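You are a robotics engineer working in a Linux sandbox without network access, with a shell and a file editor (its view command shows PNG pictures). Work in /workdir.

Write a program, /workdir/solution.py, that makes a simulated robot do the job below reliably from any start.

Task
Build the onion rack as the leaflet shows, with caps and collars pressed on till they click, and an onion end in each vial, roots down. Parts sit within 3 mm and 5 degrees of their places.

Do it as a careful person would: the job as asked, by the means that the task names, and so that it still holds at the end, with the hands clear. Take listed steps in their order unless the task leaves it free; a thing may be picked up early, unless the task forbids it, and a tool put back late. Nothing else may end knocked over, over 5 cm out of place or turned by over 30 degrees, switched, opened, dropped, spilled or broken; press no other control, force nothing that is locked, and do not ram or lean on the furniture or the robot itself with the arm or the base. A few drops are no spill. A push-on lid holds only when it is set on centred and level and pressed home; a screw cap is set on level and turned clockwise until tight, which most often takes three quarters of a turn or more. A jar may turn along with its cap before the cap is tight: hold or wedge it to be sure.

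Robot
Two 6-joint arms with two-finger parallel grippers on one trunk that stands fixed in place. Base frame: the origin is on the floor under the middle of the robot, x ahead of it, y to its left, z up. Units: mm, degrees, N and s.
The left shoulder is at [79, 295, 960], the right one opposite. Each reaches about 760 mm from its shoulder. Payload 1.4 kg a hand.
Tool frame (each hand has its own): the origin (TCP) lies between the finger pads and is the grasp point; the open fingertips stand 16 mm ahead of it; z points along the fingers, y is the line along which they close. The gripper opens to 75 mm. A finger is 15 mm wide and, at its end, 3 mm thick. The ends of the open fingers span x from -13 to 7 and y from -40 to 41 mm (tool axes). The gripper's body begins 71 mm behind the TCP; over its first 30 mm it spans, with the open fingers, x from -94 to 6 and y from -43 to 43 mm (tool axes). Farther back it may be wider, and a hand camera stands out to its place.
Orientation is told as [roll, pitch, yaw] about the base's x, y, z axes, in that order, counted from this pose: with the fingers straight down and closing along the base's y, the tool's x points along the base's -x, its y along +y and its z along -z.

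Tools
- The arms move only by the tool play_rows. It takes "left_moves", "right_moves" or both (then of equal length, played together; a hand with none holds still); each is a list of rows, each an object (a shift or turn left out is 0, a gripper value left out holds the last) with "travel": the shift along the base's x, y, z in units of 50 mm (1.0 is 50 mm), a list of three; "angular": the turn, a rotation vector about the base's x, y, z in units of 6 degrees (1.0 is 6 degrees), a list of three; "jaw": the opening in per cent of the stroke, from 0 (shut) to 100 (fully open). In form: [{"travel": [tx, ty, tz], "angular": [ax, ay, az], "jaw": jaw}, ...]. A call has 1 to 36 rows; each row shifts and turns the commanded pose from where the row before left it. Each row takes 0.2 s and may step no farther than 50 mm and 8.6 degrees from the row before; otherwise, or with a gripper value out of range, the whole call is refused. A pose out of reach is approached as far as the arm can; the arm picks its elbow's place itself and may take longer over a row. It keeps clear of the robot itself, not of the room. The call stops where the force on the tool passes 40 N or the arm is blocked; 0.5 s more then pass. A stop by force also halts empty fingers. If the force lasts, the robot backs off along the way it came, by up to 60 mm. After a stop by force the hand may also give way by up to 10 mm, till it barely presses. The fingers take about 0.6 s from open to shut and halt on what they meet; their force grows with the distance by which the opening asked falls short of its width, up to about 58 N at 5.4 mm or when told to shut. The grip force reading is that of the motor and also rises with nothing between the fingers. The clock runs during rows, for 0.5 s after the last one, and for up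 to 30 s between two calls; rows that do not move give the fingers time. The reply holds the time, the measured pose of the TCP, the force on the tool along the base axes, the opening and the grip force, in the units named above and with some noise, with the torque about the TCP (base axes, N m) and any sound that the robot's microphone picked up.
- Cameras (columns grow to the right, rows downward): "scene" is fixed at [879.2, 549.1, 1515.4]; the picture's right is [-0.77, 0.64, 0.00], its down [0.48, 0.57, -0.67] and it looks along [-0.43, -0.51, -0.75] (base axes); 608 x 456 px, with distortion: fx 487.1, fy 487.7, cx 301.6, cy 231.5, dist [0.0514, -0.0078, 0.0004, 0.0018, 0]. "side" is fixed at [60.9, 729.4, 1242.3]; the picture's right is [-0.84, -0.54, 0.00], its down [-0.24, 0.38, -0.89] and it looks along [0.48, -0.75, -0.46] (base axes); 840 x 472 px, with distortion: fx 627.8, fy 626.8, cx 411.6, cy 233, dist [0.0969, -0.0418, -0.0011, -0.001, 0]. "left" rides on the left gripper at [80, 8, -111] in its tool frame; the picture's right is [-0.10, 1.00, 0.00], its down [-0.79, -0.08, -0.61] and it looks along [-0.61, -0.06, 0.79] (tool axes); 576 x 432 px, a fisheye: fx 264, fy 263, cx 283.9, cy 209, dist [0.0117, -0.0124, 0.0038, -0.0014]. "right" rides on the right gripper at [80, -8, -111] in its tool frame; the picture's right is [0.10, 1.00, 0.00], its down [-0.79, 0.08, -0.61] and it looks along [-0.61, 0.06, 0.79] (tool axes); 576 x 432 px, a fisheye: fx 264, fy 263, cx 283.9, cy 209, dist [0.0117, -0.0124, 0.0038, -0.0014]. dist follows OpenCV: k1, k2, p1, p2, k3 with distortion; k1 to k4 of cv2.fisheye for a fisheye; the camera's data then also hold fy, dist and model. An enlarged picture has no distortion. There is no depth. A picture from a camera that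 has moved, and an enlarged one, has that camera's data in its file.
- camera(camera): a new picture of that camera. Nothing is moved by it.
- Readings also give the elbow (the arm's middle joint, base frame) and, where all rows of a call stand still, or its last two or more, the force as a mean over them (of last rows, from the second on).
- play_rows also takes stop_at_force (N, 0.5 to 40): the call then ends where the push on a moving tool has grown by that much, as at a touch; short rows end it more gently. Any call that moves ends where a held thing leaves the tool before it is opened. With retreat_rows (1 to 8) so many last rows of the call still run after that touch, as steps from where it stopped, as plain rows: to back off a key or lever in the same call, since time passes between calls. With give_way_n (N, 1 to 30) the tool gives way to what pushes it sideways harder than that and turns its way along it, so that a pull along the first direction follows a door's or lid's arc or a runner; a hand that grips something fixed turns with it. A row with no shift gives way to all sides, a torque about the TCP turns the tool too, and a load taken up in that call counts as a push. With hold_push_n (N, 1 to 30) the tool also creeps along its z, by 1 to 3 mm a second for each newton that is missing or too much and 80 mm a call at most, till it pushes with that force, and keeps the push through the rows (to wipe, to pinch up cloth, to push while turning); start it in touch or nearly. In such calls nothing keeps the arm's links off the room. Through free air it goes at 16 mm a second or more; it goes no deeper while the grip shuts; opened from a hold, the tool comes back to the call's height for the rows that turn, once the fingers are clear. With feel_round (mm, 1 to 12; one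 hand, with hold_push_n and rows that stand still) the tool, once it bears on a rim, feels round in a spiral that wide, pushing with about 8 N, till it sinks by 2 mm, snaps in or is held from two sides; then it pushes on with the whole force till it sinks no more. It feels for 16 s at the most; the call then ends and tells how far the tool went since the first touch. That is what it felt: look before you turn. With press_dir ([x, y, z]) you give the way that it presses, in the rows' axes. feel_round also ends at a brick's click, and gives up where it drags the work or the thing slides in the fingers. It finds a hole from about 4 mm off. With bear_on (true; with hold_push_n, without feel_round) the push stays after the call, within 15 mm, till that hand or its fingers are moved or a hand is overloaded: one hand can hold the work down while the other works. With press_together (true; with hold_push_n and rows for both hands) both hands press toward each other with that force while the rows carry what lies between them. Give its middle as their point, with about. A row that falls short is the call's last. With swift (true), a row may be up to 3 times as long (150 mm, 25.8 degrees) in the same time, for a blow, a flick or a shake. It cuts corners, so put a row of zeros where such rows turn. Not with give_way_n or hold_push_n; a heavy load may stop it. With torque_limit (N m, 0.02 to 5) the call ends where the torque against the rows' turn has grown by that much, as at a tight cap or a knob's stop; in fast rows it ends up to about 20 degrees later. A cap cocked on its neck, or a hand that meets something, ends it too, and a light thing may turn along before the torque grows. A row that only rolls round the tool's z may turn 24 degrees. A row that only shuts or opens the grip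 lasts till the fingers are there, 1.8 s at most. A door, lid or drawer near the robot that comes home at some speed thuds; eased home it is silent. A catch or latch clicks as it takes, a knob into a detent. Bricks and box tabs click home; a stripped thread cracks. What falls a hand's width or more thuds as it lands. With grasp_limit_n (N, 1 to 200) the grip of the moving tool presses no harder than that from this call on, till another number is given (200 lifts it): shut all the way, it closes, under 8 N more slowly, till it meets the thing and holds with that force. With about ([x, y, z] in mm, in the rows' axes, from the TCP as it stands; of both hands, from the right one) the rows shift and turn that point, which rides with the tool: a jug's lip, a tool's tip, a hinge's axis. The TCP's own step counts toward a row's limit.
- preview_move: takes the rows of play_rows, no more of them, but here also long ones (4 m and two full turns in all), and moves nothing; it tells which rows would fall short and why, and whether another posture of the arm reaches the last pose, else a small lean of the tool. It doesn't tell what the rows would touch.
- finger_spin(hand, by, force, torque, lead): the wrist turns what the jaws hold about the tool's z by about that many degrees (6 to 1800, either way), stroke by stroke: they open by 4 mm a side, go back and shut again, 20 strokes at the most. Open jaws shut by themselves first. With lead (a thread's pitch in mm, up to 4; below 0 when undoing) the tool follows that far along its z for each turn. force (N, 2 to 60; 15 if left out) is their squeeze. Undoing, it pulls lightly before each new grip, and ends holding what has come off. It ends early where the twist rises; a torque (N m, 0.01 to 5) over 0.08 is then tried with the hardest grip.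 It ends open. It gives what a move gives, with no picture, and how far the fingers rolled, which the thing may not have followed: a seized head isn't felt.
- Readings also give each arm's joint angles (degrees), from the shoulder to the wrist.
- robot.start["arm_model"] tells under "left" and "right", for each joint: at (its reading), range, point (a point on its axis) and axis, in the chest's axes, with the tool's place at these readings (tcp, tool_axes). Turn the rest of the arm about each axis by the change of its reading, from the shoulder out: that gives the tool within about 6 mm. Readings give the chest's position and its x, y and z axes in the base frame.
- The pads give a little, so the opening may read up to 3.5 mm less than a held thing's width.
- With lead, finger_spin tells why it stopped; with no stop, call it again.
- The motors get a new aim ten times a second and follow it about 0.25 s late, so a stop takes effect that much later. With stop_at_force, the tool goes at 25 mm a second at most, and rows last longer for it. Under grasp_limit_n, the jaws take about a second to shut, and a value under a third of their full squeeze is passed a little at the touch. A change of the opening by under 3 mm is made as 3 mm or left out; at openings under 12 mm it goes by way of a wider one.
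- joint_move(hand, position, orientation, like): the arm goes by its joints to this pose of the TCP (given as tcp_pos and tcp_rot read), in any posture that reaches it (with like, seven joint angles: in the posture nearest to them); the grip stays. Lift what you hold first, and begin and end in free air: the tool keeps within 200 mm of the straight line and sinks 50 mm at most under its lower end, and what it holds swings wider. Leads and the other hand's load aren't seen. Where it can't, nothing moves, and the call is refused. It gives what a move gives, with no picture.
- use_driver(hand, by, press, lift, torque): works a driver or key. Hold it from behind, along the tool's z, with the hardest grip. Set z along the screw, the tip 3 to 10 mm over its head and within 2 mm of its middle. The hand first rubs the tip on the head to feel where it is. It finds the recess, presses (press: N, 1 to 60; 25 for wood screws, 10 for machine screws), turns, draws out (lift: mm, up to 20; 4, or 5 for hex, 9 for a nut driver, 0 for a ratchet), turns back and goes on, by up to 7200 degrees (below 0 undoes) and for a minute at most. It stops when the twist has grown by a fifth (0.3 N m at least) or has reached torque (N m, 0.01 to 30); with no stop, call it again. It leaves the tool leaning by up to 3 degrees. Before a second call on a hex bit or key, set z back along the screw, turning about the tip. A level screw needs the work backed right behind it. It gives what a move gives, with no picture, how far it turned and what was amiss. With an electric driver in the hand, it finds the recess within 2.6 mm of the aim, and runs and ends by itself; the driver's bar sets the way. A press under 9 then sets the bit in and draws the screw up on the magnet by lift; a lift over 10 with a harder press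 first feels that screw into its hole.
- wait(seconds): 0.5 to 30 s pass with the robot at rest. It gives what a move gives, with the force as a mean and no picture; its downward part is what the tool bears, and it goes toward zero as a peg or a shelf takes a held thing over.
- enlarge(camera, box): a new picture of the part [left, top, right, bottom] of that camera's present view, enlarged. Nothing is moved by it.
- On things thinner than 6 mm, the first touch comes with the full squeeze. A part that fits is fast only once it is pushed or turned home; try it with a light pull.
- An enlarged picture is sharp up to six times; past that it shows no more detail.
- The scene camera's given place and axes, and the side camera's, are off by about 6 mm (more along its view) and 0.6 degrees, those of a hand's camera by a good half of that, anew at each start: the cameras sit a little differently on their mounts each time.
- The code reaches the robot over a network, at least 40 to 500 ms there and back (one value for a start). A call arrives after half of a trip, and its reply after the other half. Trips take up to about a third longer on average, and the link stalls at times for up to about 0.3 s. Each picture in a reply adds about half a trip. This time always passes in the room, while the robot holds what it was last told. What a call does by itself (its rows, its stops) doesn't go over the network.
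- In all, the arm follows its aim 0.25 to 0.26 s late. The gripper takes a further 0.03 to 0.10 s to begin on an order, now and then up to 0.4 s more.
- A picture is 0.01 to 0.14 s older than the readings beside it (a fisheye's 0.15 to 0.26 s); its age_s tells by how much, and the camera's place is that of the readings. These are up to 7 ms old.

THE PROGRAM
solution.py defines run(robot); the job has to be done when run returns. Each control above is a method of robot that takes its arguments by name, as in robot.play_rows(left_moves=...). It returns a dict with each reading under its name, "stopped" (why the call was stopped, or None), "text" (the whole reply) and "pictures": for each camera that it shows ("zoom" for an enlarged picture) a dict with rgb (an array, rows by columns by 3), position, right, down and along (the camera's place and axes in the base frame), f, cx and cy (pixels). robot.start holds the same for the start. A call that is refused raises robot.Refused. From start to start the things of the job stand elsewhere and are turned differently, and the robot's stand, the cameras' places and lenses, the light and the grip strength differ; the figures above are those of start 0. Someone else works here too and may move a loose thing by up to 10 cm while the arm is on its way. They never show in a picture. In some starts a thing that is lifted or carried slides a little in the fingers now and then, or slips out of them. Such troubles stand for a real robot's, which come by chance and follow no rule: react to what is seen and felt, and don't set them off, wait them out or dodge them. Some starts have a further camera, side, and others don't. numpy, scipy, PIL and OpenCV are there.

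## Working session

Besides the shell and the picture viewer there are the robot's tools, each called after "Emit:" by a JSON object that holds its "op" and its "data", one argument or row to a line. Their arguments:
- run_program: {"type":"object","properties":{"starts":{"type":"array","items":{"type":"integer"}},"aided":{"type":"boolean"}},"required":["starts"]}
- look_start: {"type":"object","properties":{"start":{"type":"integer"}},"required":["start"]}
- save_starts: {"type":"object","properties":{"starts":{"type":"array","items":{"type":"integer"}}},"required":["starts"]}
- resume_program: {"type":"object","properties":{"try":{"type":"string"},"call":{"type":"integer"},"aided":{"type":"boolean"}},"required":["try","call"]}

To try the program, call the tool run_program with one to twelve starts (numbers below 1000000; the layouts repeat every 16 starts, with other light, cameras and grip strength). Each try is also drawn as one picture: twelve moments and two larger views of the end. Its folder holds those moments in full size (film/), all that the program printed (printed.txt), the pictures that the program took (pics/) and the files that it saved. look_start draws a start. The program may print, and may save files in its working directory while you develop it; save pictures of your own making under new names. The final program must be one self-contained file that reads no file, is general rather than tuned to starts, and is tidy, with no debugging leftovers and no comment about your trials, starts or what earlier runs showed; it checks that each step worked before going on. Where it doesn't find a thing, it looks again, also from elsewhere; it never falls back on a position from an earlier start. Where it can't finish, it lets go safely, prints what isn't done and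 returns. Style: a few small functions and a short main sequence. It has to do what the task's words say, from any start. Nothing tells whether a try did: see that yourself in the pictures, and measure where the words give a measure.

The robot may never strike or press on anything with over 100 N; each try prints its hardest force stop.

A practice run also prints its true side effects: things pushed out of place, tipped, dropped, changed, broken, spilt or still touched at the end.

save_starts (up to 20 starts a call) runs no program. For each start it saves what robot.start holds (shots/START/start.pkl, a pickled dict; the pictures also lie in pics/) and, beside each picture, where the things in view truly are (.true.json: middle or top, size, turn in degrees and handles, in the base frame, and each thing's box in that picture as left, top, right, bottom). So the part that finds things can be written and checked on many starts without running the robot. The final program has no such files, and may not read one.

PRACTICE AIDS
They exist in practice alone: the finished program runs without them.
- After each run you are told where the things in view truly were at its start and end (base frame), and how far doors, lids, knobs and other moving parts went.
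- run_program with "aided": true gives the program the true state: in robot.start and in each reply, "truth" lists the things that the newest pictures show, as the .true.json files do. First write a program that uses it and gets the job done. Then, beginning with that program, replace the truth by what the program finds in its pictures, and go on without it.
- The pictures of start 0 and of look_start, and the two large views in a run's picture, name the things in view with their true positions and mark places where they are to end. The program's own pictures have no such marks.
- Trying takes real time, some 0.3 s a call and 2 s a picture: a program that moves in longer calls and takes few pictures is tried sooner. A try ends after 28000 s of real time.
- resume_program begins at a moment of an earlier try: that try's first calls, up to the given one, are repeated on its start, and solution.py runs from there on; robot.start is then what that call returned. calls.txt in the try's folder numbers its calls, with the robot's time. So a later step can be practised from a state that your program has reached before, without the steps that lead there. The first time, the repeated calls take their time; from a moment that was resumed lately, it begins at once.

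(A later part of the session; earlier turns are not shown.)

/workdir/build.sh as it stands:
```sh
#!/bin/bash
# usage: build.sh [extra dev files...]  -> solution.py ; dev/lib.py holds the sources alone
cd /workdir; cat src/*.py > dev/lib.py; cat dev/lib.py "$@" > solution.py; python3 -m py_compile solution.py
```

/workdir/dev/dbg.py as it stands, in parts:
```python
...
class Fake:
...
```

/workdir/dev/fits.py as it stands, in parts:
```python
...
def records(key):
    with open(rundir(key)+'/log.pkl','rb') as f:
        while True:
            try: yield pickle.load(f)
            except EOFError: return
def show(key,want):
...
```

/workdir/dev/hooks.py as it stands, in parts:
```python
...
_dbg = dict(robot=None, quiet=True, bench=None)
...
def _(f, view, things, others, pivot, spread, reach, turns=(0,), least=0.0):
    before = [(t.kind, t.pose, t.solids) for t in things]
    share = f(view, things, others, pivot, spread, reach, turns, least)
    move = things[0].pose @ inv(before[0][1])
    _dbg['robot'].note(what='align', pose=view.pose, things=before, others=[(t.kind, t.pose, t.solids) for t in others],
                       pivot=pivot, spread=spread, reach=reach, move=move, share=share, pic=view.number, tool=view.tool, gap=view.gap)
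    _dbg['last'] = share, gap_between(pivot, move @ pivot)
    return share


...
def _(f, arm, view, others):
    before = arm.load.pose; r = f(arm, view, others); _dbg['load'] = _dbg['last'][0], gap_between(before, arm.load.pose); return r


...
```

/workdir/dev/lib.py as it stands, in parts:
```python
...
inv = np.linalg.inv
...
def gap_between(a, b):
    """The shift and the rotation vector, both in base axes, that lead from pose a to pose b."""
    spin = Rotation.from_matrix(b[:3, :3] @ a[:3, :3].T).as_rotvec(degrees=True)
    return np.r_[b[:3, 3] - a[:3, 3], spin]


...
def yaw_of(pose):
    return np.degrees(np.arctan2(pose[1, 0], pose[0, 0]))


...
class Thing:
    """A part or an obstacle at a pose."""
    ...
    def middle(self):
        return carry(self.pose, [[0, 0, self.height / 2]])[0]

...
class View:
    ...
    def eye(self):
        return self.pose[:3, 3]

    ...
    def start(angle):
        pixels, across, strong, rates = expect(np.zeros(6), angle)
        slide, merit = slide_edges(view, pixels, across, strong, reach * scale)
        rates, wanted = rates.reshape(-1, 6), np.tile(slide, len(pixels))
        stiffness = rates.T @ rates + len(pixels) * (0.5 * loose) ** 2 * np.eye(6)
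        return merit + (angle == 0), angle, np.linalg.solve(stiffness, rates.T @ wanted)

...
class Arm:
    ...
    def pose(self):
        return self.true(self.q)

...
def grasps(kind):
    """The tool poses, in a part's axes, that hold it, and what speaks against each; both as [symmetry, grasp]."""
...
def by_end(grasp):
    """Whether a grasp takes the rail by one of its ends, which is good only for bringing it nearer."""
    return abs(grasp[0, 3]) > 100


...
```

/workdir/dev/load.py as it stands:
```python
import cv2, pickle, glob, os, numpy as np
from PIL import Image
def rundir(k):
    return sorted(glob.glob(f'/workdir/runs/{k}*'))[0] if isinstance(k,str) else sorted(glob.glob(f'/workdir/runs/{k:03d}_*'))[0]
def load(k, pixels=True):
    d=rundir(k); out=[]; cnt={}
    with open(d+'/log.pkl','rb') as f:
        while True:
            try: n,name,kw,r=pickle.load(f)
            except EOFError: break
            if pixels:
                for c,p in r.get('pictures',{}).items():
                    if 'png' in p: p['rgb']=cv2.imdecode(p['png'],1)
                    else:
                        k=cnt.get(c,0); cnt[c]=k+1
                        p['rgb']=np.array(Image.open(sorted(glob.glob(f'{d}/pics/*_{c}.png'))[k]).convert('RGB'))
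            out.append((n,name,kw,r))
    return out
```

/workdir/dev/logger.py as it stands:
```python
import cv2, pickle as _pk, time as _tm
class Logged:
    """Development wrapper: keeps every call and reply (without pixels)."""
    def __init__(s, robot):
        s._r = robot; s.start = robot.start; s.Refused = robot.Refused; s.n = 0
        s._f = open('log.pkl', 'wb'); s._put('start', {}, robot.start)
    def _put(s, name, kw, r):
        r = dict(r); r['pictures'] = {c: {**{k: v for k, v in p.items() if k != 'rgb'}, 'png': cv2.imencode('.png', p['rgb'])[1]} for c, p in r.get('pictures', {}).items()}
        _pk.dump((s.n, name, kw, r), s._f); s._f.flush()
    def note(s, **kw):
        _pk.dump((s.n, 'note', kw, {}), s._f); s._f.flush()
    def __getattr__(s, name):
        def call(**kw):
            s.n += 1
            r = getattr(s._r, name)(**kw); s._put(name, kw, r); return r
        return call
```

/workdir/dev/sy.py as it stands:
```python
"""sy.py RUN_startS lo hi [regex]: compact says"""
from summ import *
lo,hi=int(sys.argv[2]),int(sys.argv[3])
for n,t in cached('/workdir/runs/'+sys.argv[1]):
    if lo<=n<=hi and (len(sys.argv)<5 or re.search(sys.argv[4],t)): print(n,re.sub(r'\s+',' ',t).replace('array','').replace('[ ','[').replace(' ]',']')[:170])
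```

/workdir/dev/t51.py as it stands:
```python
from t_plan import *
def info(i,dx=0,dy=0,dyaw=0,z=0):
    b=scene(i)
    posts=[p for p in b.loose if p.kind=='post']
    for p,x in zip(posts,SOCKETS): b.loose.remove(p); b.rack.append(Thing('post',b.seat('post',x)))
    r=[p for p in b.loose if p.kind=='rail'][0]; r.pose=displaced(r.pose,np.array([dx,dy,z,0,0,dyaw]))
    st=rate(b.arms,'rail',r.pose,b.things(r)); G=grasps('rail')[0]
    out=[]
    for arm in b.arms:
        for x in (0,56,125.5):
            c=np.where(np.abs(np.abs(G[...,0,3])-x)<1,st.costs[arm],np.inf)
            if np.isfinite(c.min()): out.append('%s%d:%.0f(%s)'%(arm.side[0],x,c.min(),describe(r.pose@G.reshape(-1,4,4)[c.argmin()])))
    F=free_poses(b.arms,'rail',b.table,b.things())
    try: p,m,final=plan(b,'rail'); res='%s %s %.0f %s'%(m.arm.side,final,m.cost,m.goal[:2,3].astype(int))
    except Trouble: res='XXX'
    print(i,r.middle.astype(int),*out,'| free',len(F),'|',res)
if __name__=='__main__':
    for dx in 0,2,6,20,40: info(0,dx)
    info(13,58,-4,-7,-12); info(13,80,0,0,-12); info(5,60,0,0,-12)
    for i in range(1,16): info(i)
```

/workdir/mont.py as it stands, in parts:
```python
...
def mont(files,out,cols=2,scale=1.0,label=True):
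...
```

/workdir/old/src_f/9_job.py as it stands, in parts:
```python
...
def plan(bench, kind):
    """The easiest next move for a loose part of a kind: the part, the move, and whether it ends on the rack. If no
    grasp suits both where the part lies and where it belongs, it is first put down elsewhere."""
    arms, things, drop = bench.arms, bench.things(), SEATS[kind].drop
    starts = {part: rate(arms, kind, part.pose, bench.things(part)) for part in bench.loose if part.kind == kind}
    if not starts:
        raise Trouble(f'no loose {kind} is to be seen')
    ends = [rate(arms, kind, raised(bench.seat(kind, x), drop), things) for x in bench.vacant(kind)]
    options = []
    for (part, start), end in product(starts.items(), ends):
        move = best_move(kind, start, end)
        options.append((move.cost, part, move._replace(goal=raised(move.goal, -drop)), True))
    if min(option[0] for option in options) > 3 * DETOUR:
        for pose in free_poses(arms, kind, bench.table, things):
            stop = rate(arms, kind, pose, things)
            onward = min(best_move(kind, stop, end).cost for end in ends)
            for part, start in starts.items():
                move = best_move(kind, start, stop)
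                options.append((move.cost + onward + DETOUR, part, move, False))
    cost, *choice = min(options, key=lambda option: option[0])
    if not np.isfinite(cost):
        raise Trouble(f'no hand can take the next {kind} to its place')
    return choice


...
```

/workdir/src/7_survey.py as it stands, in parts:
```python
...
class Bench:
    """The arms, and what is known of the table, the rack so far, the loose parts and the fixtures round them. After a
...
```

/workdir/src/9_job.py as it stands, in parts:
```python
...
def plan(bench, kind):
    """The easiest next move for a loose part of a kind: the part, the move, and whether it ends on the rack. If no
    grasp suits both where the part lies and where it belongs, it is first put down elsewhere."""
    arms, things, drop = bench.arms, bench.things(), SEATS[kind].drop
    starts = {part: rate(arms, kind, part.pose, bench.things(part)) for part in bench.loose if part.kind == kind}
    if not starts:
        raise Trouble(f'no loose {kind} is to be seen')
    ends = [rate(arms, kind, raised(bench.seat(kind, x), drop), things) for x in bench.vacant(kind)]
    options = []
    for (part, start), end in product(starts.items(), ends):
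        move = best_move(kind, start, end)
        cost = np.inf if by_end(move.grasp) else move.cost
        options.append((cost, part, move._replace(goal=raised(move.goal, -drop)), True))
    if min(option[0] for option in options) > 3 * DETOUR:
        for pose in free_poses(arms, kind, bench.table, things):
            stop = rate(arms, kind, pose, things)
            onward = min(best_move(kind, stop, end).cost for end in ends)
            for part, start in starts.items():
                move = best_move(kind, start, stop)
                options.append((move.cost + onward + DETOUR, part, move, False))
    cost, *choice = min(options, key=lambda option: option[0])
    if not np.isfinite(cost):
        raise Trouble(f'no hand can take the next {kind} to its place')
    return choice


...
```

```bash
cd /workdir/dev; export OMP_NUM_THREADS=1 OPENBLAS_NUM_THREADS=1; cat ../src/7_survey.py; cat > t52.py <<'E'
from t51 import *
from fits import records
def bench_of(key,which=1):
    cal={}; k=0; start=None
    for n,name,kw,r in records(key):
        if start is None and isinstance(r,dict) and 'arm_model' in r: start=r
        if name=='note' and kw.get('what')=='cal': cal[kw['side']]=kw
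        if name=='note' and kw.get('what')=='stock':
            if k==which: break
            k+=1
    b=Bench(Fake(pickle.load(open('/workdir/shots/0/start.pkl','rb'))))
    for a in b.arms:
        c=cal[a.side]; a.zero,a.flex,a.mount,a.foot,a.offset=c['zero'],c['flex'],c['mount'],c['foot'],c['offset']
    T=[Thing(*t) for t in kw['things']]
    return b,T,kw
if __name__=='__main__':
    b,T,kw=bench_of(sys.argv[1]); print(kw['table'][0][:3,3],yaw_of(kw['table'][0]),kw['table'][1]); print([(t.kind,t.middle.astype(int)[:2].tolist()) for t in T])
E
python3 t52.py 025_start80
```

```text
# ---------------------------------------------------------------- surveying the bench

class Bench:
    """The arms, and what is known of the table, the rack so far, the loose parts and the fixtures round them. After a
    mishap, the focus is the spot that needs another look."""

    def __init__(self, robot):
        self.arms = [Arm(robot, side) for side in ('left', 'right')]
        self.table, self.focus, self.rack, self.loose = None, None, [], []
        self.fixtures = [Thing('platform', shift(0, 0, 700), [(165, 440, 0, 0, 150)])]

    def things(self, *but):
        return [thing for thing in self.rack + self.loose + self.fixtures if thing not in but]

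    def seat(self, kind, x):
        return self.rack[0].pose @ shift(x, 0, SEATS[kind].height)

    def vacant(self, kind):
        """The places along the base where a kind of part is still missing."""
        taken = [part.pose for part in self.rack if part.kind == kind]
        return [x for x in SEATS[kind].places if all(norm((pose - self.seat(kind, x))[:2, 3]) > 20 for pose in taken)]

    def set_rack(self, pose):
        """Takes the base, with all that is on it, to stand level at a pose."""
        motion = level(pose) @ inv(self.rack[0].pose)
        self.rack = [part.moved(motion) for part in self.rack]

    def make_room(self, arm):
        for other in self.arms:
            if other is not arm:
                park(other, self.things())


def viewpoint(arm, target, heading, pitch, height, aside):
    """A pose with the tool at the height from which the camera sees the target well above the fingers, or as near to
    that as the arm reaches."""
    pose = tool_pose([0, 0, height], heading, pitch)
    eye, sight = (pose @ arm.mount)[:3, 3], pose[:3, :3] @ [-0.3, aside, 0.95]
    pose = shift(target - eye - sight * (target[2] - eye[2]) / sight[2]) @ pose
    inward = (arm.foot[:3, 3] - pose[:3, 3]) * [1, 1, 0]
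    poses = shift(np.outer(np.linspace(0, 0.4, 101), inward)) @ pose
    return poses[np.minimum(arm.solve(poses)[1], 10).argmax()]


def lookouts(arm):
    """Poses from which an arm's camera overlooks the table."""
    return [tool_pose([x, arm.sign * y, z], arm.sign * heading, pitch) for x, y, z, heading, pitch in
            [(420, 70, 970, -10, 18), (470, 310, 980, -5, 22), (350, 350, 950, 0, 0), (350, 130, 950, 0, 0)]]


def lookouts_on(arm, centre):
    """Poses from which an arm's camera sees a point on the table, in postures that differ widely, one of them with the
    elbow nearly straight."""
    way = (centre - arm.foot[:3, 3]) * [1, 1, 0]
    bearing = np.degrees(np.arctan2(way[1], way[0]))
    poses = [viewpoint(arm, centre, bearing + arm.sign * swing, pitch, TABLE + height, arm.sign * aside) for
             swing, pitch, height, aside in [(-30, 10, 160, 0.2), (-25, 35, 160, -0.2), (0, 25, 230, 0),
                                             (45, 35, 160, 0.2), (45, 5, 170, -0.2)]]
    poses.insert(3, viewpoint(arm, centre + 0.3 * way, bearing, max(-3, (norm(way) - 490) / 6), TABLE + 170, 0))
    return [pose for pose in poses if arm.solve(pose)[1] > 3]


def calibrate(arm, base):
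    """Calibrates an arm on the base, whose pose the first arm finds. Returns that pose and the views taken."""
    views, sightings, tips_found, seen = [], [], False, base
    poses = lookouts(arm)
    while poses:
        arm.glide(poses.pop(0), straight=False)
        tips_found = arm.find_fingertips()
        views.append(arm.look())
        guesses = [seen] if sightings else (spot_base(views[-1], TABLE + off) for off in (0, 18, -18, 36, -36))
        share, pose = fit_base(views[-1], guesses)
        if share < 0.75:
            continue
        if not sightings:
            seen = level(pose)
            poses += lookouts_on(arm, seen[:3, 3])
        sightings.append((views[-1].q, inv(pose) @ views[-1].pose))
        seen = arm.calibrate(sightings, level(seen))
    if len(sightings) < 3 or not tips_found:
        raise Trouble(f'the {arm.side} arm could not calibrate itself on the base')
    base = level(seen) if base is None else base
    if base[:3, 0] @ seen[:3, 0] < 0:
        seen = seen @ turn('z', 180)
    arm.foot = base @ inv(seen) @ arm.shoulder
    for view in views:
        view.pose = arm.true(view.q) @ arm.mount
    return base, views


def take_stock(bench, views):
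    """Finds the parts that are neither on the rack nor in a hand."""
    known = bench.rack + [thing for thing in bench.fixtures if thing.kind == 'leaflet']
    stands = [thing for thing in bench.fixtures if thing.kind == 'stand']
    bench.loose = []
    for kind in 'rail', 'post', 'cap', 'collar', 'onion', 'vial':
        count = len(bench.vacant(kind)) - sum(arm.load.kind == kind for arm in bench.arms if arm.load)
        if count:
            bench.loose += find_parts(views, kind, count, known + bench.loose, bench.table, stands)
    if not stands:
        bench.fixtures += [stand for part in bench.loose if part.kind in STANDS for stand in stands_under(part)]


def survey(bench):
    """Calibrates the arms and finds everything on the table."""
    base, views = None, []
    for arm in bench.arms:
        bench.make_room(arm)
        base, taken = calibrate(arm, base)
        views += taken
    bench.rack = [Thing('base', base)]
    leaflet = find_leaflet(views)
    bench.table = find_table(views, [*bench.rack, leaflet])
    wall = Thing('wall', shift(500, bench.table.skin[:, 1].min() - 110, TABLE), [(600, 100, 0, 0, 600)])
    bench.fixtures += [leaflet, wall]
    take_stock(bench, views)


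def tour(bench, arm, poses):
    """The views from those of the poses that the hand can get to, if need be a little higher."""
    bench.make_room(arm)
    for pose in poses:
        higher = shift(np.outer(np.arange(0, 120, 20), Z)) @ pose
        clear = (room(higher, bulk(arm), bench.things()).min(1) > 30) & (arm.solve(higher)[1] > 0)
        if clear.any():
            with suppress(Trouble):
                travel(arm, higher[clear.argmax()], bench.things())
                view = arm.look()
                if arm.load:
                    view.cover(arm.held.skin)
                else:
                    arm.jaw = 100.0
                yield view


def find_rack(bench, views):
    """Finds the base, with all that is on it, where it was or anywhere else."""
    base, *parts = bench.rack
    parts, fits = [part.moved(inv(base.pose)) for part in parts], []
    for view in sorted(views, key=lambda view: -view.shows(view.project(base.skin)).mean())[:4]:
        spotted = spot_base(view, TABLE)
        spotted = spotted @ turn('z', 180 * (spotted[:3, 0] @ base.pose[:3, 0] < 0))
        fits.append(fit_base(view, [base.pose, spotted], parts))
    share, pose = max(fits, key=lambda fit: fit[0])
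    if share > 0.55:
        bench.set_rack(pose)


def look_again(bench, kind):
    """Surveys the table anew, and its focus most of all. A part of the kind may have slid into its place unseen."""
    views, spot, bench.focus = [], np.r_[bench.focus, TABLE], None
    for arm in bench.arms:
        views += tour(bench, arm, lookouts(arm) + (lookouts_on(arm, spot) if arm.sign * spot[1] > -100 else []))
    if not views:
        raise Trouble('the hands cannot get to where they see the table')
    find_rack(bench, views)
    for x in bench.vacant(kind) if SEATS[kind].free else []:
        part = Thing(kind, bench.seat(kind, x))
        if confirm(views, part, bench.rack) > 0.65 and norm((part.pose - bench.seat(kind, x))[:3, 3]) < 7:
            bench.rack.append(Thing(kind, bench.seat(kind, x)))
    take_stock(bench, views)
[582.5 -57.5 740. ] 0.0 [(np.float64(247.5), np.float64(467.5), 0, -100, 100)]
[('base', [531, -41]), ('post', [544, -172]), ('post', [518, 90]), ('rail', [688, 41]), ('cap', [509, 300]), ('cap', [774, 241]), ('collar', [421, -2]), ('collar', [405, -129]), ('collar', [399, -373]), ('collar', [432, -214]), ('onion', [574, -308]), ('onion', [589, -345]), ('onion', [606, -382]), ('onion', [622, -419]), ('vial', [402, 308]), ('vial', [526, 196]), ('vial', [418, 102]), ('vial', [597, 350]), ('platform', [0, 0]), ('leaflet', [862, -56]), ('wall', [500, -635]), ('stand', [687, 41]), ('stand', [570, -309]), ('fork', [540, -323]), ('fork', [599, -296]), ('stand', [605, -382]), ('fork', [575, -396]), ('fork', [634, -369]), ('stand', [620, -419]), ('fork', [590, -432]), ('fork', [649, -406]), ('stand', [591, -343]), ('fork', [561, -357]), ('fork', [620, -330])]
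```

```bash
cd /workdir; python3 - <<'E'
p='/workdir/src/9_job.py'
s=open(p).read()
s=s.replace("""        cost = np.inf if by_end(move.grasp) else move.cost
        options.append((cost, part,""","""        options.append((move.cost, part,""")
open(p,'w').write(s)
p='/workdir/dev/hooks.py'
s=open(p).read()
s=s.replace("""    _dbg['last'] = share, gap_between(pivot, move @ pivot)
""","""    _dbg['last'] = share, gap_between(pivot, move @ pivot); _dbg.setdefault('shares', []).append(share)
""")
s=s.replace("""    before = arm.load.pose; r = f(arm, view, others); _dbg['load'] = _dbg['last'][0], gap""","""    before = arm.load.pose; _dbg['shares'] = []; r = f(arm, view, others); _dbg['load'] = max(_dbg['shares']), gap""")
open(p,'w').write(s)
E
cat > dev/exp_rail.py <<'E'


_rate = rate
def rate(arms, kind, pose, things):
    stop = _rate(arms, kind, pose, things)
    if kind == 'rail' and pose[2, 3] < 780 and not _dbg.get('forced'):
        _dbg['forced'] = True
        for arm in arms:
            stop.costs[arm][np.abs(grasps(kind)[0][..., 0, 3]) < 100] = np.inf
    return stop


_install = install
def install(bench, kind):
    if kind in ('post', 'rail'):
        _install(bench, kind)
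E
./build.sh dev/logger.py dev/hooks.py dev/exp_rail.py
```

```text
(no output)
```

Emit:
{"op": "run_program", "data": {
  "starts": [80,96,85,93,91,87],
  "aided": true
}}

```text
start 80: the program ran to its end; ended at 778 s after 368 calls; force stops 0; side effects: none; picture: runs/026_start80/film.png
truly, at the start (base frame, mm): slate base middle [530.0, -42.0, 754.0], turned -85.0 degrees; square post middle [412.0, 254.0, 780.0], turned -178.0 degrees; square post middle [413.0, -72.0, 780.0], turned -63.0 degrees; vial rail middle [686.0, 40.0, 758.0], turned -96.0 degrees; growing vial middle [402.0, 308.0, 784.0], turned -152.0 degrees; green onion end middle [566.0, -311.0, 759.0], turned -66.0 degrees; growing vial middle [415.0, 102.0, 784.0], turned -112.0 degrees; green onion end middle [583.0, -347.0, 759.0], turned -66.0 degrees; growing vial middle [594.0, 347.0, 784.0], turned -93.0 degrees; green onion end middle [599.0, -383.0, 759.0], turned -66.0 degrees; growing vial middle [523.0, 196.0, 784.0], turned 36.0 degrees; green onion end middle [616.0, -420.0, 759.0], turned -66.0 degrees; post cap middle [508.0, 300.0, 749.0], turned -124.0 degrees; post cap middle [772.0, 238.0, 749.0], turned -21.0 degrees; vial collar middle [419.0, -3.0, 749.0], turned -123.0 degrees; vial collar middle [429.0, -215.0, 749.0], turned -176.0 degrees
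truly, at the end (base frame, mm): slate base middle [530.0, -42.0, 754.0], turned -85.0 degrees; square post middle [519.0, 89.0, 794.0], turned -85.0 degrees; square post middle [541.0, -174.0, 794.0], turned -85.0 degrees; vial rail middle [517.0, -42.0, 830.0], turned -85.0 degrees; growing vial middle [402.0, 308.0, 784.0], turned -152.0 degrees; green onion end middle [566.0, -311.0, 759.0], turned -66.0 degrees; growing vial middle [415.0, 102.0, 784.0], turned -112.0 degrees; green onion end middle [583.0, -347.0, 759.0], turned -66.0 degrees; growing vial middle [594.0, 347.0, 784.0], turned -93.0 degrees; green onion end middle [599.0, -383.0, 759.0], turned -66.0 degrees; growing vial middle [523.0, 196.0, 784.0], turned 36.0 degrees; green onion end middle [616.0, -420.0, 759.0], turned -66.0 degrees; post cap middle [508.0, 300.0, 749.0], turned -124.0 degrees; post cap middle [772.0, 238.0, 749.0], turned -21.0 degrees; vial collar middle [419.0, -3.0, 749.0], turned -123.0 degrees; vial collar middle [429.0, -215.0, 749.0], turned -176.0 degrees
Looking again: the rail is not to be seen in its place.
Looking again: no loose rail is to be seen.
Looking again: no loose rail is to be seen.
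Looking again: no loose rail is to be seen.
Looking again: no loose rail is to be seen.
Looking again: no loose rail is to be seen.
Looking again: no loose rail is to be seen.
Looking again: no loose rail is to be seen.
Looking again: no loose rail is to be seen.
Not done, because not every rail could be put in. Still to be put in: 1 x rail, 2 x cap, 4 x vial, 4 x collar, 4 x onion.

start 96: the program ran to its end; ended at 1142 s after 511 calls; force stops 0; side effects: none; picture: runs/026_start96/film.png
truly, at the start (base frame, mm): slate base middle [530.0, -42.0, 754.0], turned -85.0 degrees; square post middle [412.0, 254.0, 780.0], turned -178.0 degrees; square post middle [413.0, -72.0, 780.0], turned -63.0 degrees; vial rail middle [686.0, 41.0, 758.0], turned -96.0 degrees; growing vial middle [402.0, 308.0, 784.0], turned -152.0 degrees; green onion end middle [566.0, -310.0, 759.0], turned -66.0 degrees; growing vial middle [415.0, 102.0, 784.0], turned -112.0 degrees; green onion end middle [583.0, -347.0, 759.0], turned -66.0 degrees; growing vial middle [594.0, 347.0, 784.0], turned -93.0 degrees; green onion end middle [600.0, -383.0, 759.0], turned -66.0 degrees; growing vial middle [523.0, 196.0, 784.0], turned 36.0 degrees; green onion end middle [616.0, -420.0, 759.0], turned -66.0 degrees; post cap middle [508.0, 300.0, 749.0], turned -124.0 degrees; post cap middle [772.0, 239.0, 749.0], turned -21.0 degrees; vial collar middle [419.0, -3.0, 749.0], turned -123.0 degrees; vial collar middle [429.0, -215.0, 749.0], turned -176.0 degrees
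truly, at the end (base frame, mm): slate base middle [530.0, -42.0, 754.0], turned -85.0 degrees; square post middle [519.0, 89.0, 794.0], turned -85.0 degrees; square post middle [564.0, -174.0, 781.0], turned -90.0 degrees; vial rail middle [527.0, -43.0, 810.0], turned -87.0 degrees; growing vial middle [402.0, 308.0, 784.0], turned -152.0 degrees; green onion end middle [566.0, -310.0, 759.0], turned -66.0 degrees; growing vial middle [415.0, 102.0, 784.0], turned -112.0 degrees; green onion end middle [583.0, -347.0, 759.0], turned -66.0 degrees; growing vial middle [594.0, 347.0, 784.0], turned -93.0 degrees; green onion end middle [600.0, -383.0, 759.0], turned -66.0 degrees; growing vial middle [523.0, 196.0, 784.0], turned 36.0 degrees; green onion end middle [616.0, -420.0, 759.0], turned -66.0 degrees; post cap middle [508.0, 300.0, 749.0], turned -124.0 degrees; post cap middle [772.0, 239.0, 749.0], turned -21.0 degrees; vial collar middle [419.0, -3.0, 749.0], turned -123.0 degrees; vial collar middle [429.0, -215.0, 749.0], turned -176.0 degrees
Looking again: the rail is not to be seen in its place.
Looking again: the rail is not where it was seen.
Looking again: the rail is not where it was seen.
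Looking again: the rail is not where it was seen.
Looking again: the rail is not where it was seen.
Looking again: the rail is not where it was seen.
Looking again: the rail is not to be seen in its place.
Looking again: no loose rail is to be seen.
Looking again: no loose rail is to be seen.
Not done, because not every rail could be put in. Still to be put in: 1 x rail, 2 x cap, 4 x vial, 4 x collar, 4 x onion.

start 85: the program ran to its end; ended at 203 s after 124 calls; force stops 0; side effects: none; picture: runs/026_start85/film.png
truly, at the start (base frame, mm): slate base middle [553.0, -54.0, 754.0], turned -96.0 degrees; square post middle [365.0, 12.0, 780.0], turned -158.0 degrees; square post middle [401.0, 169.0, 780.0], turned -149.0 degrees; vial rail middle [669.0, -17.0, 758.0], turned -86.0 degrees; growing vial middle [433.0, 358.0, 784.0], turned -54.0 degrees; green onion end middle [588.0, -258.0, 759.0], turned -90.0 degrees; growing vial middle [457.0, 268.0, 784.0], turned -100.0 degrees; green onion end middle [588.0, -298.0, 759.0], turned -90.0 degrees; growing vial middle [530.0, 283.0, 784.0], turned -86.0 degrees; green onion end middle [588.0, -338.0, 759.0], turned -90.0 degrees; growing vial middle [624.0, 253.0, 784.0], turned 49.0 degrees; green onion end middle [588.0, -378.0, 759.0], turned -90.0 degrees; post cap middle [550.0, 173.0, 749.0], turned -147.0 degrees; post cap middle [616.0, 178.0, 749.0], turned -44.0 degrees; vial collar middle [443.0, -175.0, 749.0], turned -137.0 degrees; vial collar middle [629.0, -486.0, 749.0], turned -112.0 degrees
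truly, at the end (base frame, mm): slate base middle [553.0, -54.0, 754.0], turned -96.0 degrees; square post middle [539.0, -186.0, 794.0], turned 174.0 degrees; square post middle [568.0, 77.0, 794.0], turned -96.0 degrees; vial rail middle [554.0, -55.0, 818.0], turned -96.0 degrees; growing vial middle [433.0, 358.0, 784.0], turned -54.0 degrees; green onion end middle [588.0, -258.0, 759.0], turned -90.0 degrees; growing vial middle [457.0, 268.0, 784.0], turned -100.0 degrees; green onion end middle [588.0, -298.0, 759.0], turned -90.0 degrees; growing vial middle [530.0, 283.0, 784.0], turned -86.0 degrees; green onion end middle [588.0, -338.0, 759.0], turned -90.0 degrees; growing vial middle [624.0, 253.0, 784.0], turned 49.0 degrees; green onion end middle [588.0, -378.0, 759.0], turned -90.0 degrees; post cap middle [550.0, 173.0, 749.0], turned -147.0 degrees; post cap middle [616.0, 178.0, 749.0], turned -44.0 degrees; vial collar middle [443.0, -175.0, 749.0], turned -137.0 degrees; vial collar middle [629.0, -486.0, 749.0], turned -112.0 degrees
The rack is built.

start 93: the program ran to its end; ended at 225 s after 134 calls; force stops 0; side effects: none; picture: runs/026_start93/film.png
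truly, at the start (base frame, mm): slate base middle [513.0, -101.0, 754.0], turned 78.0 degrees; square post middle [570.0, 195.0, 780.0], turned -35.0 degrees; square post middle [674.0, 234.0, 780.0], turned 151.0 degrees; vial rail middle [671.0, -71.0, 758.0], turned -90.0 degrees; growing vial middle [395.0, 319.0, 784.0], turned -87.0 degrees; green onion end middle [552.0, -335.0, 759.0], turned -96.0 degrees; growing vial middle [497.0, 116.0, 784.0], turned -60.0 degrees; green onion end middle [548.0, -375.0, 759.0], turned -96.0 degrees; growing vial middle [481.0, 268.0, 784.0], turned -176.0 degrees; green onion end middle [544.0, -414.0, 759.0], turned -96.0 degrees; growing vial middle [500.0, 208.0, 784.0], turned 67.0 degrees; green onion end middle [539.0, -454.0, 759.0], turned -96.0 degrees; post cap middle [650.0, 168.0, 749.0], turned -51.0 degrees; post cap middle [634.0, 115.0, 749.0], turned 92.0 degrees; vial collar middle [426.0, -461.0, 749.0], turned -14.0 degrees; vial collar middle [392.0, -235.0, 749.0], turned 102.0 degrees
truly, at the end (base frame, mm): slate base middle [513.0, -101.0, 754.0], turned 78.0 degrees; square post middle [541.0, 29.0, 794.0], turned -13.0 degrees; square post middle [486.0, -229.0, 794.0], turned 168.0 degrees; vial rail middle [513.0, -100.0, 818.0], turned -102.0 degrees; growing vial middle [395.0, 319.0, 784.0], turned -87.0 degrees; green onion end middle [552.0, -335.0, 759.0], turned -96.0 degrees; growing vial middle [497.0, 116.0, 784.0], turned -60.0 degrees; green onion end middle [548.0, -375.0, 759.0], turned -96.0 degrees; growing vial middle [481.0, 268.0, 784.0], turned -176.0 degrees; green onion end middle [544.0, -414.0, 759.0], turned -96.0 degrees; growing vial middle [500.0, 208.0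, 784.0], turned 67.0 degrees; green onion end middle [539.0, -454.0, 759.0], turned -96.0 degrees; post cap middle [650.0, 168.0, 749.0], turned -51.0 degrees; post cap middle [634.0, 115.0, 749.0], turned 92.0 degrees; vial collar middle [426.0, -461.0, 749.0], turned -14.0 degrees; vial collar middle [392.0, -235.0, 749.0], turned 102.0 degrees
The rack is built.

start 91: the program ran to its end; ended at 211 s after 125 calls; force stops 0; side effects: none; picture: runs/026_start91/film.png
truly, at the start (base frame, mm): slate base middle [396.0, 55.0, 754.0], turned 108.0 degrees; square post middle [552.0, 11.0, 780.0], turned 16.0 degrees; square post middle [610.0, 358.0, 780.0], turned 147.0 degrees; vial rail middle [617.0, -30.0, 758.0], turned -90.0 degrees; growing vial middle [328.0, 341.0, 784.0], turned 146.0 degrees; green onion end middle [477.0, -223.0, 759.0], turned -100.0 degrees; growing vial middle [406.0, 276.0, 784.0], turned -113.0 degrees; green onion end middle [470.0, -262.0, 759.0], turned -100.0 degrees; growing vial middle [483.0, 363.0, 784.0], turned -64.0 degrees; green onion end middle [464.0, -302.0, 759.0], turned -100.0 degrees; growing vial middle [530.0, 220.0, 784.0], turned -88.0 degrees; green onion end middle [457.0, -341.0, 759.0], turned -100.0 degrees; post cap middle [604.0, 251.0, 749.0], turned -119.0 degrees; post cap middle [537.0, 164.0, 749.0], turned 100.0 degrees; vial collar middle [340.0, -289.0, 749.0], turned -154.0 degrees; vial collar middle [431.0, -456.0, 749.0], turned 166.0 degrees
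truly, at the end (base frame, mm): slate base middle [396.0, 55.0, 754.0], turned 108.0 degrees; square post middle [437.0, -70.0, 794.0], turned 18.0 degrees; square post middle [355.0, 180.0, 794.0], turned -162.0 degrees; vial rail middle [396.0, 55.0, 818.0], turned -72.0 degrees; growing vial middle [328.0, 341.0, 784.0], turned 146.0 degrees; green onion end middle [477.0, -223.0, 759.0], turned -100.0 degrees; growing vial middle [406.0, 276.0, 784.0], turned -113.0 degrees; green onion end middle [470.0, -262.0, 759.0], turned -100.0 degrees; growing vial middle [483.0, 363.0, 784.0], turned -64.0 degrees; green onion end middle [464.0, -302.0, 759.0], turned -100.0 degrees; growing vial middle [530.0, 220.0, 784.0], turned -88.0 degrees; green onion end middle [457.0, -341.0, 759.0], turned -100.0 degrees; post cap middle [604.0, 251.0, 749.0], turned -119.0 degrees; post cap middle [537.0, 164.0, 749.0], turned 100.0 degrees; vial collar middle [340.0, -289.0, 749.0], turned -154.0 degrees; vial collar middle [431.0, -456.0, 749.0], turned 166.0 degrees
The rack is built.

start 87: the program ran to its end; ended at 205 s after 124 calls; force stops 0; side effects: none; picture: runs/026_start87/film.png
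truly, at the start (base frame, mm): slate base middle [459.0, 18.0, 754.0], turned -100.0 degrees; square post middle [303.0, 427.0, 780.0], turned 152.0 degrees; square post middle [408.0, 214.0, 780.0], turned -46.0 degrees; vial rail middle [589.0, 1.0, 758.0], turned -83.0 degrees; growing vial middle [350.0, 266.0, 784.0], turned -59.0 degrees; green onion end middle [538.0, -209.0, 759.0], turned -90.0 degrees; growing vial middle [427.0, 294.0, 784.0], turned -64.0 degrees; green onion end middle [538.0, -249.0, 759.0], turned -90.0 degrees; growing vial middle [489.0, 414.0, 784.0], turned -113.0 degrees; green onion end middle [538.0, -289.0, 759.0], turned -90.0 degrees; growing vial middle [636.0, 208.0, 784.0], turned 46.0 degrees; green onion end middle [538.0, -329.0, 759.0], turned -90.0 degrees; post cap middle [554.0, 214.0, 749.0], turned 92.0 degrees; post cap middle [705.0, 283.0, 749.0], turned 160.0 degrees; vial collar middle [387.0, -403.0, 749.0], turned -17.0 degrees; vial collar middle [366.0, -263.0, 749.0], turned -101.0 degrees
truly, at the end (base frame, mm): slate base middle [459.0, 18.0, 754.0], turned -100.0 degrees; square post middle [436.0, -112.0, 794.0], turned 170.0 degrees; square post middle [481.0, 148.0, 794.0], turned -10.0 degrees; vial rail middle [458.0, 18.0, 818.0], turned -100.0 degrees; growing vial middle [350.0, 266.0, 784.0], turned -59.0 degrees; green onion end middle [538.0, -209.0, 759.0], turned -90.0 degrees; growing vial middle [427.0, 294.0, 784.0], turned -64.0 degrees; green onion end middle [538.0, -249.0, 759.0], turned -90.0 degrees; growing vial middle [489.0, 414.0, 784.0], turned -113.0 degrees; green onion end middle [538.0, -289.0, 759.0], turned -90.0 degrees; growing vial middle [636.0, 208.0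, 784.0], turned 46.0 degrees; green onion end middle [538.0, -329.0, 759.0], turned -90.0 degrees; post cap middle [554.0, 214.0, 749.0], turned 92.0 degrees; post cap middle [705.0, 283.0, 749.0], turned 160.0 degrees; vial collar middle [387.0, -403.0, 749.0], turned -17.0 degrees; vial collar middle [366.0, -263.0, 749.0], turned -101.0 degrees
The rack is built.
```

```bash
cd /workdir/dev; export OMP_NUM_THREADS=1 OPENBLAS_NUM_THREADS=1; for s in 80 96; do echo == $s; python3 sy.py 026_start$s 103 150 | cut -c1-190 | head -16; done; for s in 85 93 91 87; do python3 sy.py 026_start$s 100 150 'PLAN rail|enter' | cut -c1-150; done
```

```text
== 80
103  CHECK post 0.80 [-0.6 0.2 1.6 0.3 -0.5 0.1] true (([0.5, -0.5, 0.]), 0) calls 1 ok
103 PLAN rail right final [688 41 758] -> [532 -41 812] cost 77.6 pitch 42>42 hold [-125.5 10.1 16.8] t=138 cpu 0
112  picked: moved [-1.6 0.3 -1.6] share 0.73 gap 52.7 load [0.6 0. 0.4] true (([-1.8, 0.1, -1.3]), 3)
114  sight load 0.85 [3.2 0.3 12.9 1.1 15. -0.1] rack 0.74 [-1.7 -0.3 0.7] tilt 15 true (([-9.6, -2.6, 9.8]), 1)
116  sight load 0.85 [-1.3 0.4 2.3 -0.5 0. -0.3] rack 0.67 [-0.7 0.1 0.] tilt 1 true (([-15.4, -3.2, 6.4]), 14)
119  enter True h 12.5 [1.8 -0.1 11.1 -0.5 -0.4 0.2] F [-2.3, -0.5, 4.8] gap 52.7 clicks 0 true (([-13. , -1.1, 19.]), 16)
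120  sink True h 13.1 [6. 1.7 11.6 -0.2 -1.5 0.2] F [-2.8, -1.6, 7.5] gap 52.7 clicks 0 true (([-9. , -0.1, 20.]), 17)
127 TROUBLE the rail is not to be seen in its place
127  CHECK rail 0.41 [1. -0.7 -14.4 -0.4 2.3 -0.3] true (([-13. , 0.1, 12.1]), 68) calls 4 REJECTED
== 96
103  CHECK post 0.83 [-0.9 0. 1.3 0.4 0.8 0.1] true (([0.5, -0.5, 0.]), 0) calls 1 ok
103 PLAN rail right final [688 42 757] -> [532 -41 812] cost 77.6 pitch 42>42 hold [-125.5 10.1 16.8] t=154 cpu 0
112  picked: moved [-0.4 -1.9 -2.3] share 0.81 gap 54.0 load [-2.9 0. -2.3] true (([-4.5, -0.4, -2.1]), 5)
114  sight load 0.85 [12. 0.2 -15.5 0.2 16.1 -1.7] rack 0.82 [-0.9 -0.5 0.5] tilt 16 true (([14. , -0.4, -6.1]), 7)
116  sight load 0.88 [0.7 0.1 -0.9 0.3 -0. 0.2] rack 0.85 [-1.4 1. -0.3] tilt 0 true (([15. , -0.8, -1.5]), 22)
119  enter False h 33.2 [11.3 -0.5 28.8 -0.8 -3.7 -0.2] F [-3.4, -1.2, 9.6] gap 54.0 clicks 0 true (([26.3, 1.1, 29.8]), 26)
123  sight load 0.88 [2. 0. -2.2 0.3 0.1 0.1] rack 0.63 [0.4 -1.1 0.7] tilt 2 true (([18.1, -0.4, -1.9]), 21)
125  sight load 0.87 [-0.1 0.1 0.3 0.4 0. 0.2] rack 0.59 [0.3 0.1 -0.9] tilt 0 true (([17.9, -0.2, -1.6]), 23)
128  enter False h 32.2 [7.5 0.4 30.1 0. -3.3 0.1] F [-8.2, -1.5, 13.2] gap 53.8 clicks 0 true (([26.1, 2.1, 31.9]), 27)
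132  sight load 0.89 [0.3 0. -0.4 0.1 0. 0.1] rack 0.66 [0.4 -0.2 0.7] tilt 1 true (([19.2, 0.6, -2.2]), 22)
134  sight load 0.87 [0.1 -0. -0.1 -0.1 0. -0.1] rack 0.63 [-0.4 0.7 -1.1] tilt 0 true (([19.8, 0.4, -1.6]), 24)
137  enter False h 31.1 [8.2 1.8 29.4 0.5 -2.6 -0.4] F [-10.4, -3.3, 14.4] gap 53.8 clicks 0 true (([28.2, 2.3, 30.8]), 26)
141  sight load 0.88 [1.3 -0.2 -1.7 -0.6 0.1 -0.4] rack 0.61 [0.1 0.2 1.3] tilt 2 true (([20.5, 1.4, -2.1]), 22)
143  sight load 0.88 [-0.2 0.1 0.4 0.2 -0. 0.1] rack 0.55 [0. 0.8 -2.] tilt 0 true (([21. , 1.5, -1.5]), 24)
146  enter False h 33.5 [11.5 0.5 30.8 -0.1 -3.6 -0.3] F [-8.4, -0.8, 13.1] gap 53.8 clicks 0 true (([32. , 4.1, 33.]), 28)
150  sight load 0.89 [1.1 -0.2 -1.4 -0.4 0. -0.3] rack 0.60 [-0.4 -1.3 2.1] tilt 2 true (([21.8, 0.9, -1.6]), 22)
103 PLAN rail left final [670 -18 757] -> [556 -54 812] cost 71.4 pitch 36>36 hold [125.5 8.8 17.5] t=167 cpu 1
118  enter True h 5.5 [-3.8 3.1 3.4 0.8 0.6 -0.] F [-0.5, 0.6, 2.5] gap 51.3 clicks 0 true (([-3., 2., 3.]), 2)
107  enter True h 1.3 [-1.2 -1. 1.2 -0.4 0.2 -0.2] F [-1.4, 2.1, 3.1] gap 25.2 clicks 0 true (([-0.6, 1.1, 0.]), 0)
112 PLAN rail right final [670 -75 758] -> [509 -100 812] cost 68.3 pitch 33>33 hold [-125.5 8.2 17.9] t=93 cpu 0
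128  enter True h 7.9 [-4.2 -3.2 4.9 -0.8 1.2 -0.1] F [-1.5, -0.1, 1.9] gap 51.1 clicks 0 true (([-3., -3., 5.]), 1)
103 PLAN rail right final [619 -27 757] -> [397 57 812] cost 65.0 pitch 24>24 hold [-125.5 6.2 18.8] t=133 cpu 0
119  enter True h 6.2 [-1.2 -4.2 3.8 -0.9 0.2 -0.1] F [-0.8, -0.3, 1.6] gap 52.1 clicks 0 true (([-1., -4., 4.]), 1)
103 PLAN rail left final [587 -1 757] -> [457 17 812] cost 61.4 pitch 15>15 hold [125.5 4.9 14.9] t=169 cpu 1
118  enter True h 6.3 [-1.1 3. 3.7 1. 0.4 -0.] F [-3.6, 0.2, 0.8] gap 54.6 clicks 0 true (([-2., 3., 4.]), 1)
```

```bash
cd /workdir/dev; export OMP_NUM_THREADS=1 OPENBLAS_NUM_THREADS=1; python3 - <<'E'
from fits import *
for key in '026_start80','026_start96':
  for n,name,kw,r in records(key):
    if name=='note' and kw.get('what')=='align' and kw['pic']==114 and kw['things'][0][0]=='rail':
        print(key,'%.2f'%kw['share'],np.round(gap_between(np.eye(4),inv(kw['pivot'])@kw['move']@kw['pivot']),1))
    if n>115: break
ims=show('026_start80',{114})+show('026_start96',{114})
mont([im[90:290] for im in ims],'/tmp/m1.png',1,2.2)
E
```

```text
026_start80 0.85 [ -0.3  12.1  -0.6   1.1  -0.1 -15. ]
026_start80 0.41 [  0.5   6.2  -0.6   0.3  -3.3 -18.9]
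026_start80 0.42 [ 0.3 -0.4  0.1 -0.2 -1.3 -8.8]
026_start96 0.82 [ 1.3 -0.1 -0.3  0.3 -1.4  6. ]
026_start96 0.45 [  3.2   2.    0.1   1.8  -2.6 -25.6]
026_start96 0.85 [ 13.1 -10.1   0.1  -2.4   1.3 -16.1]
```

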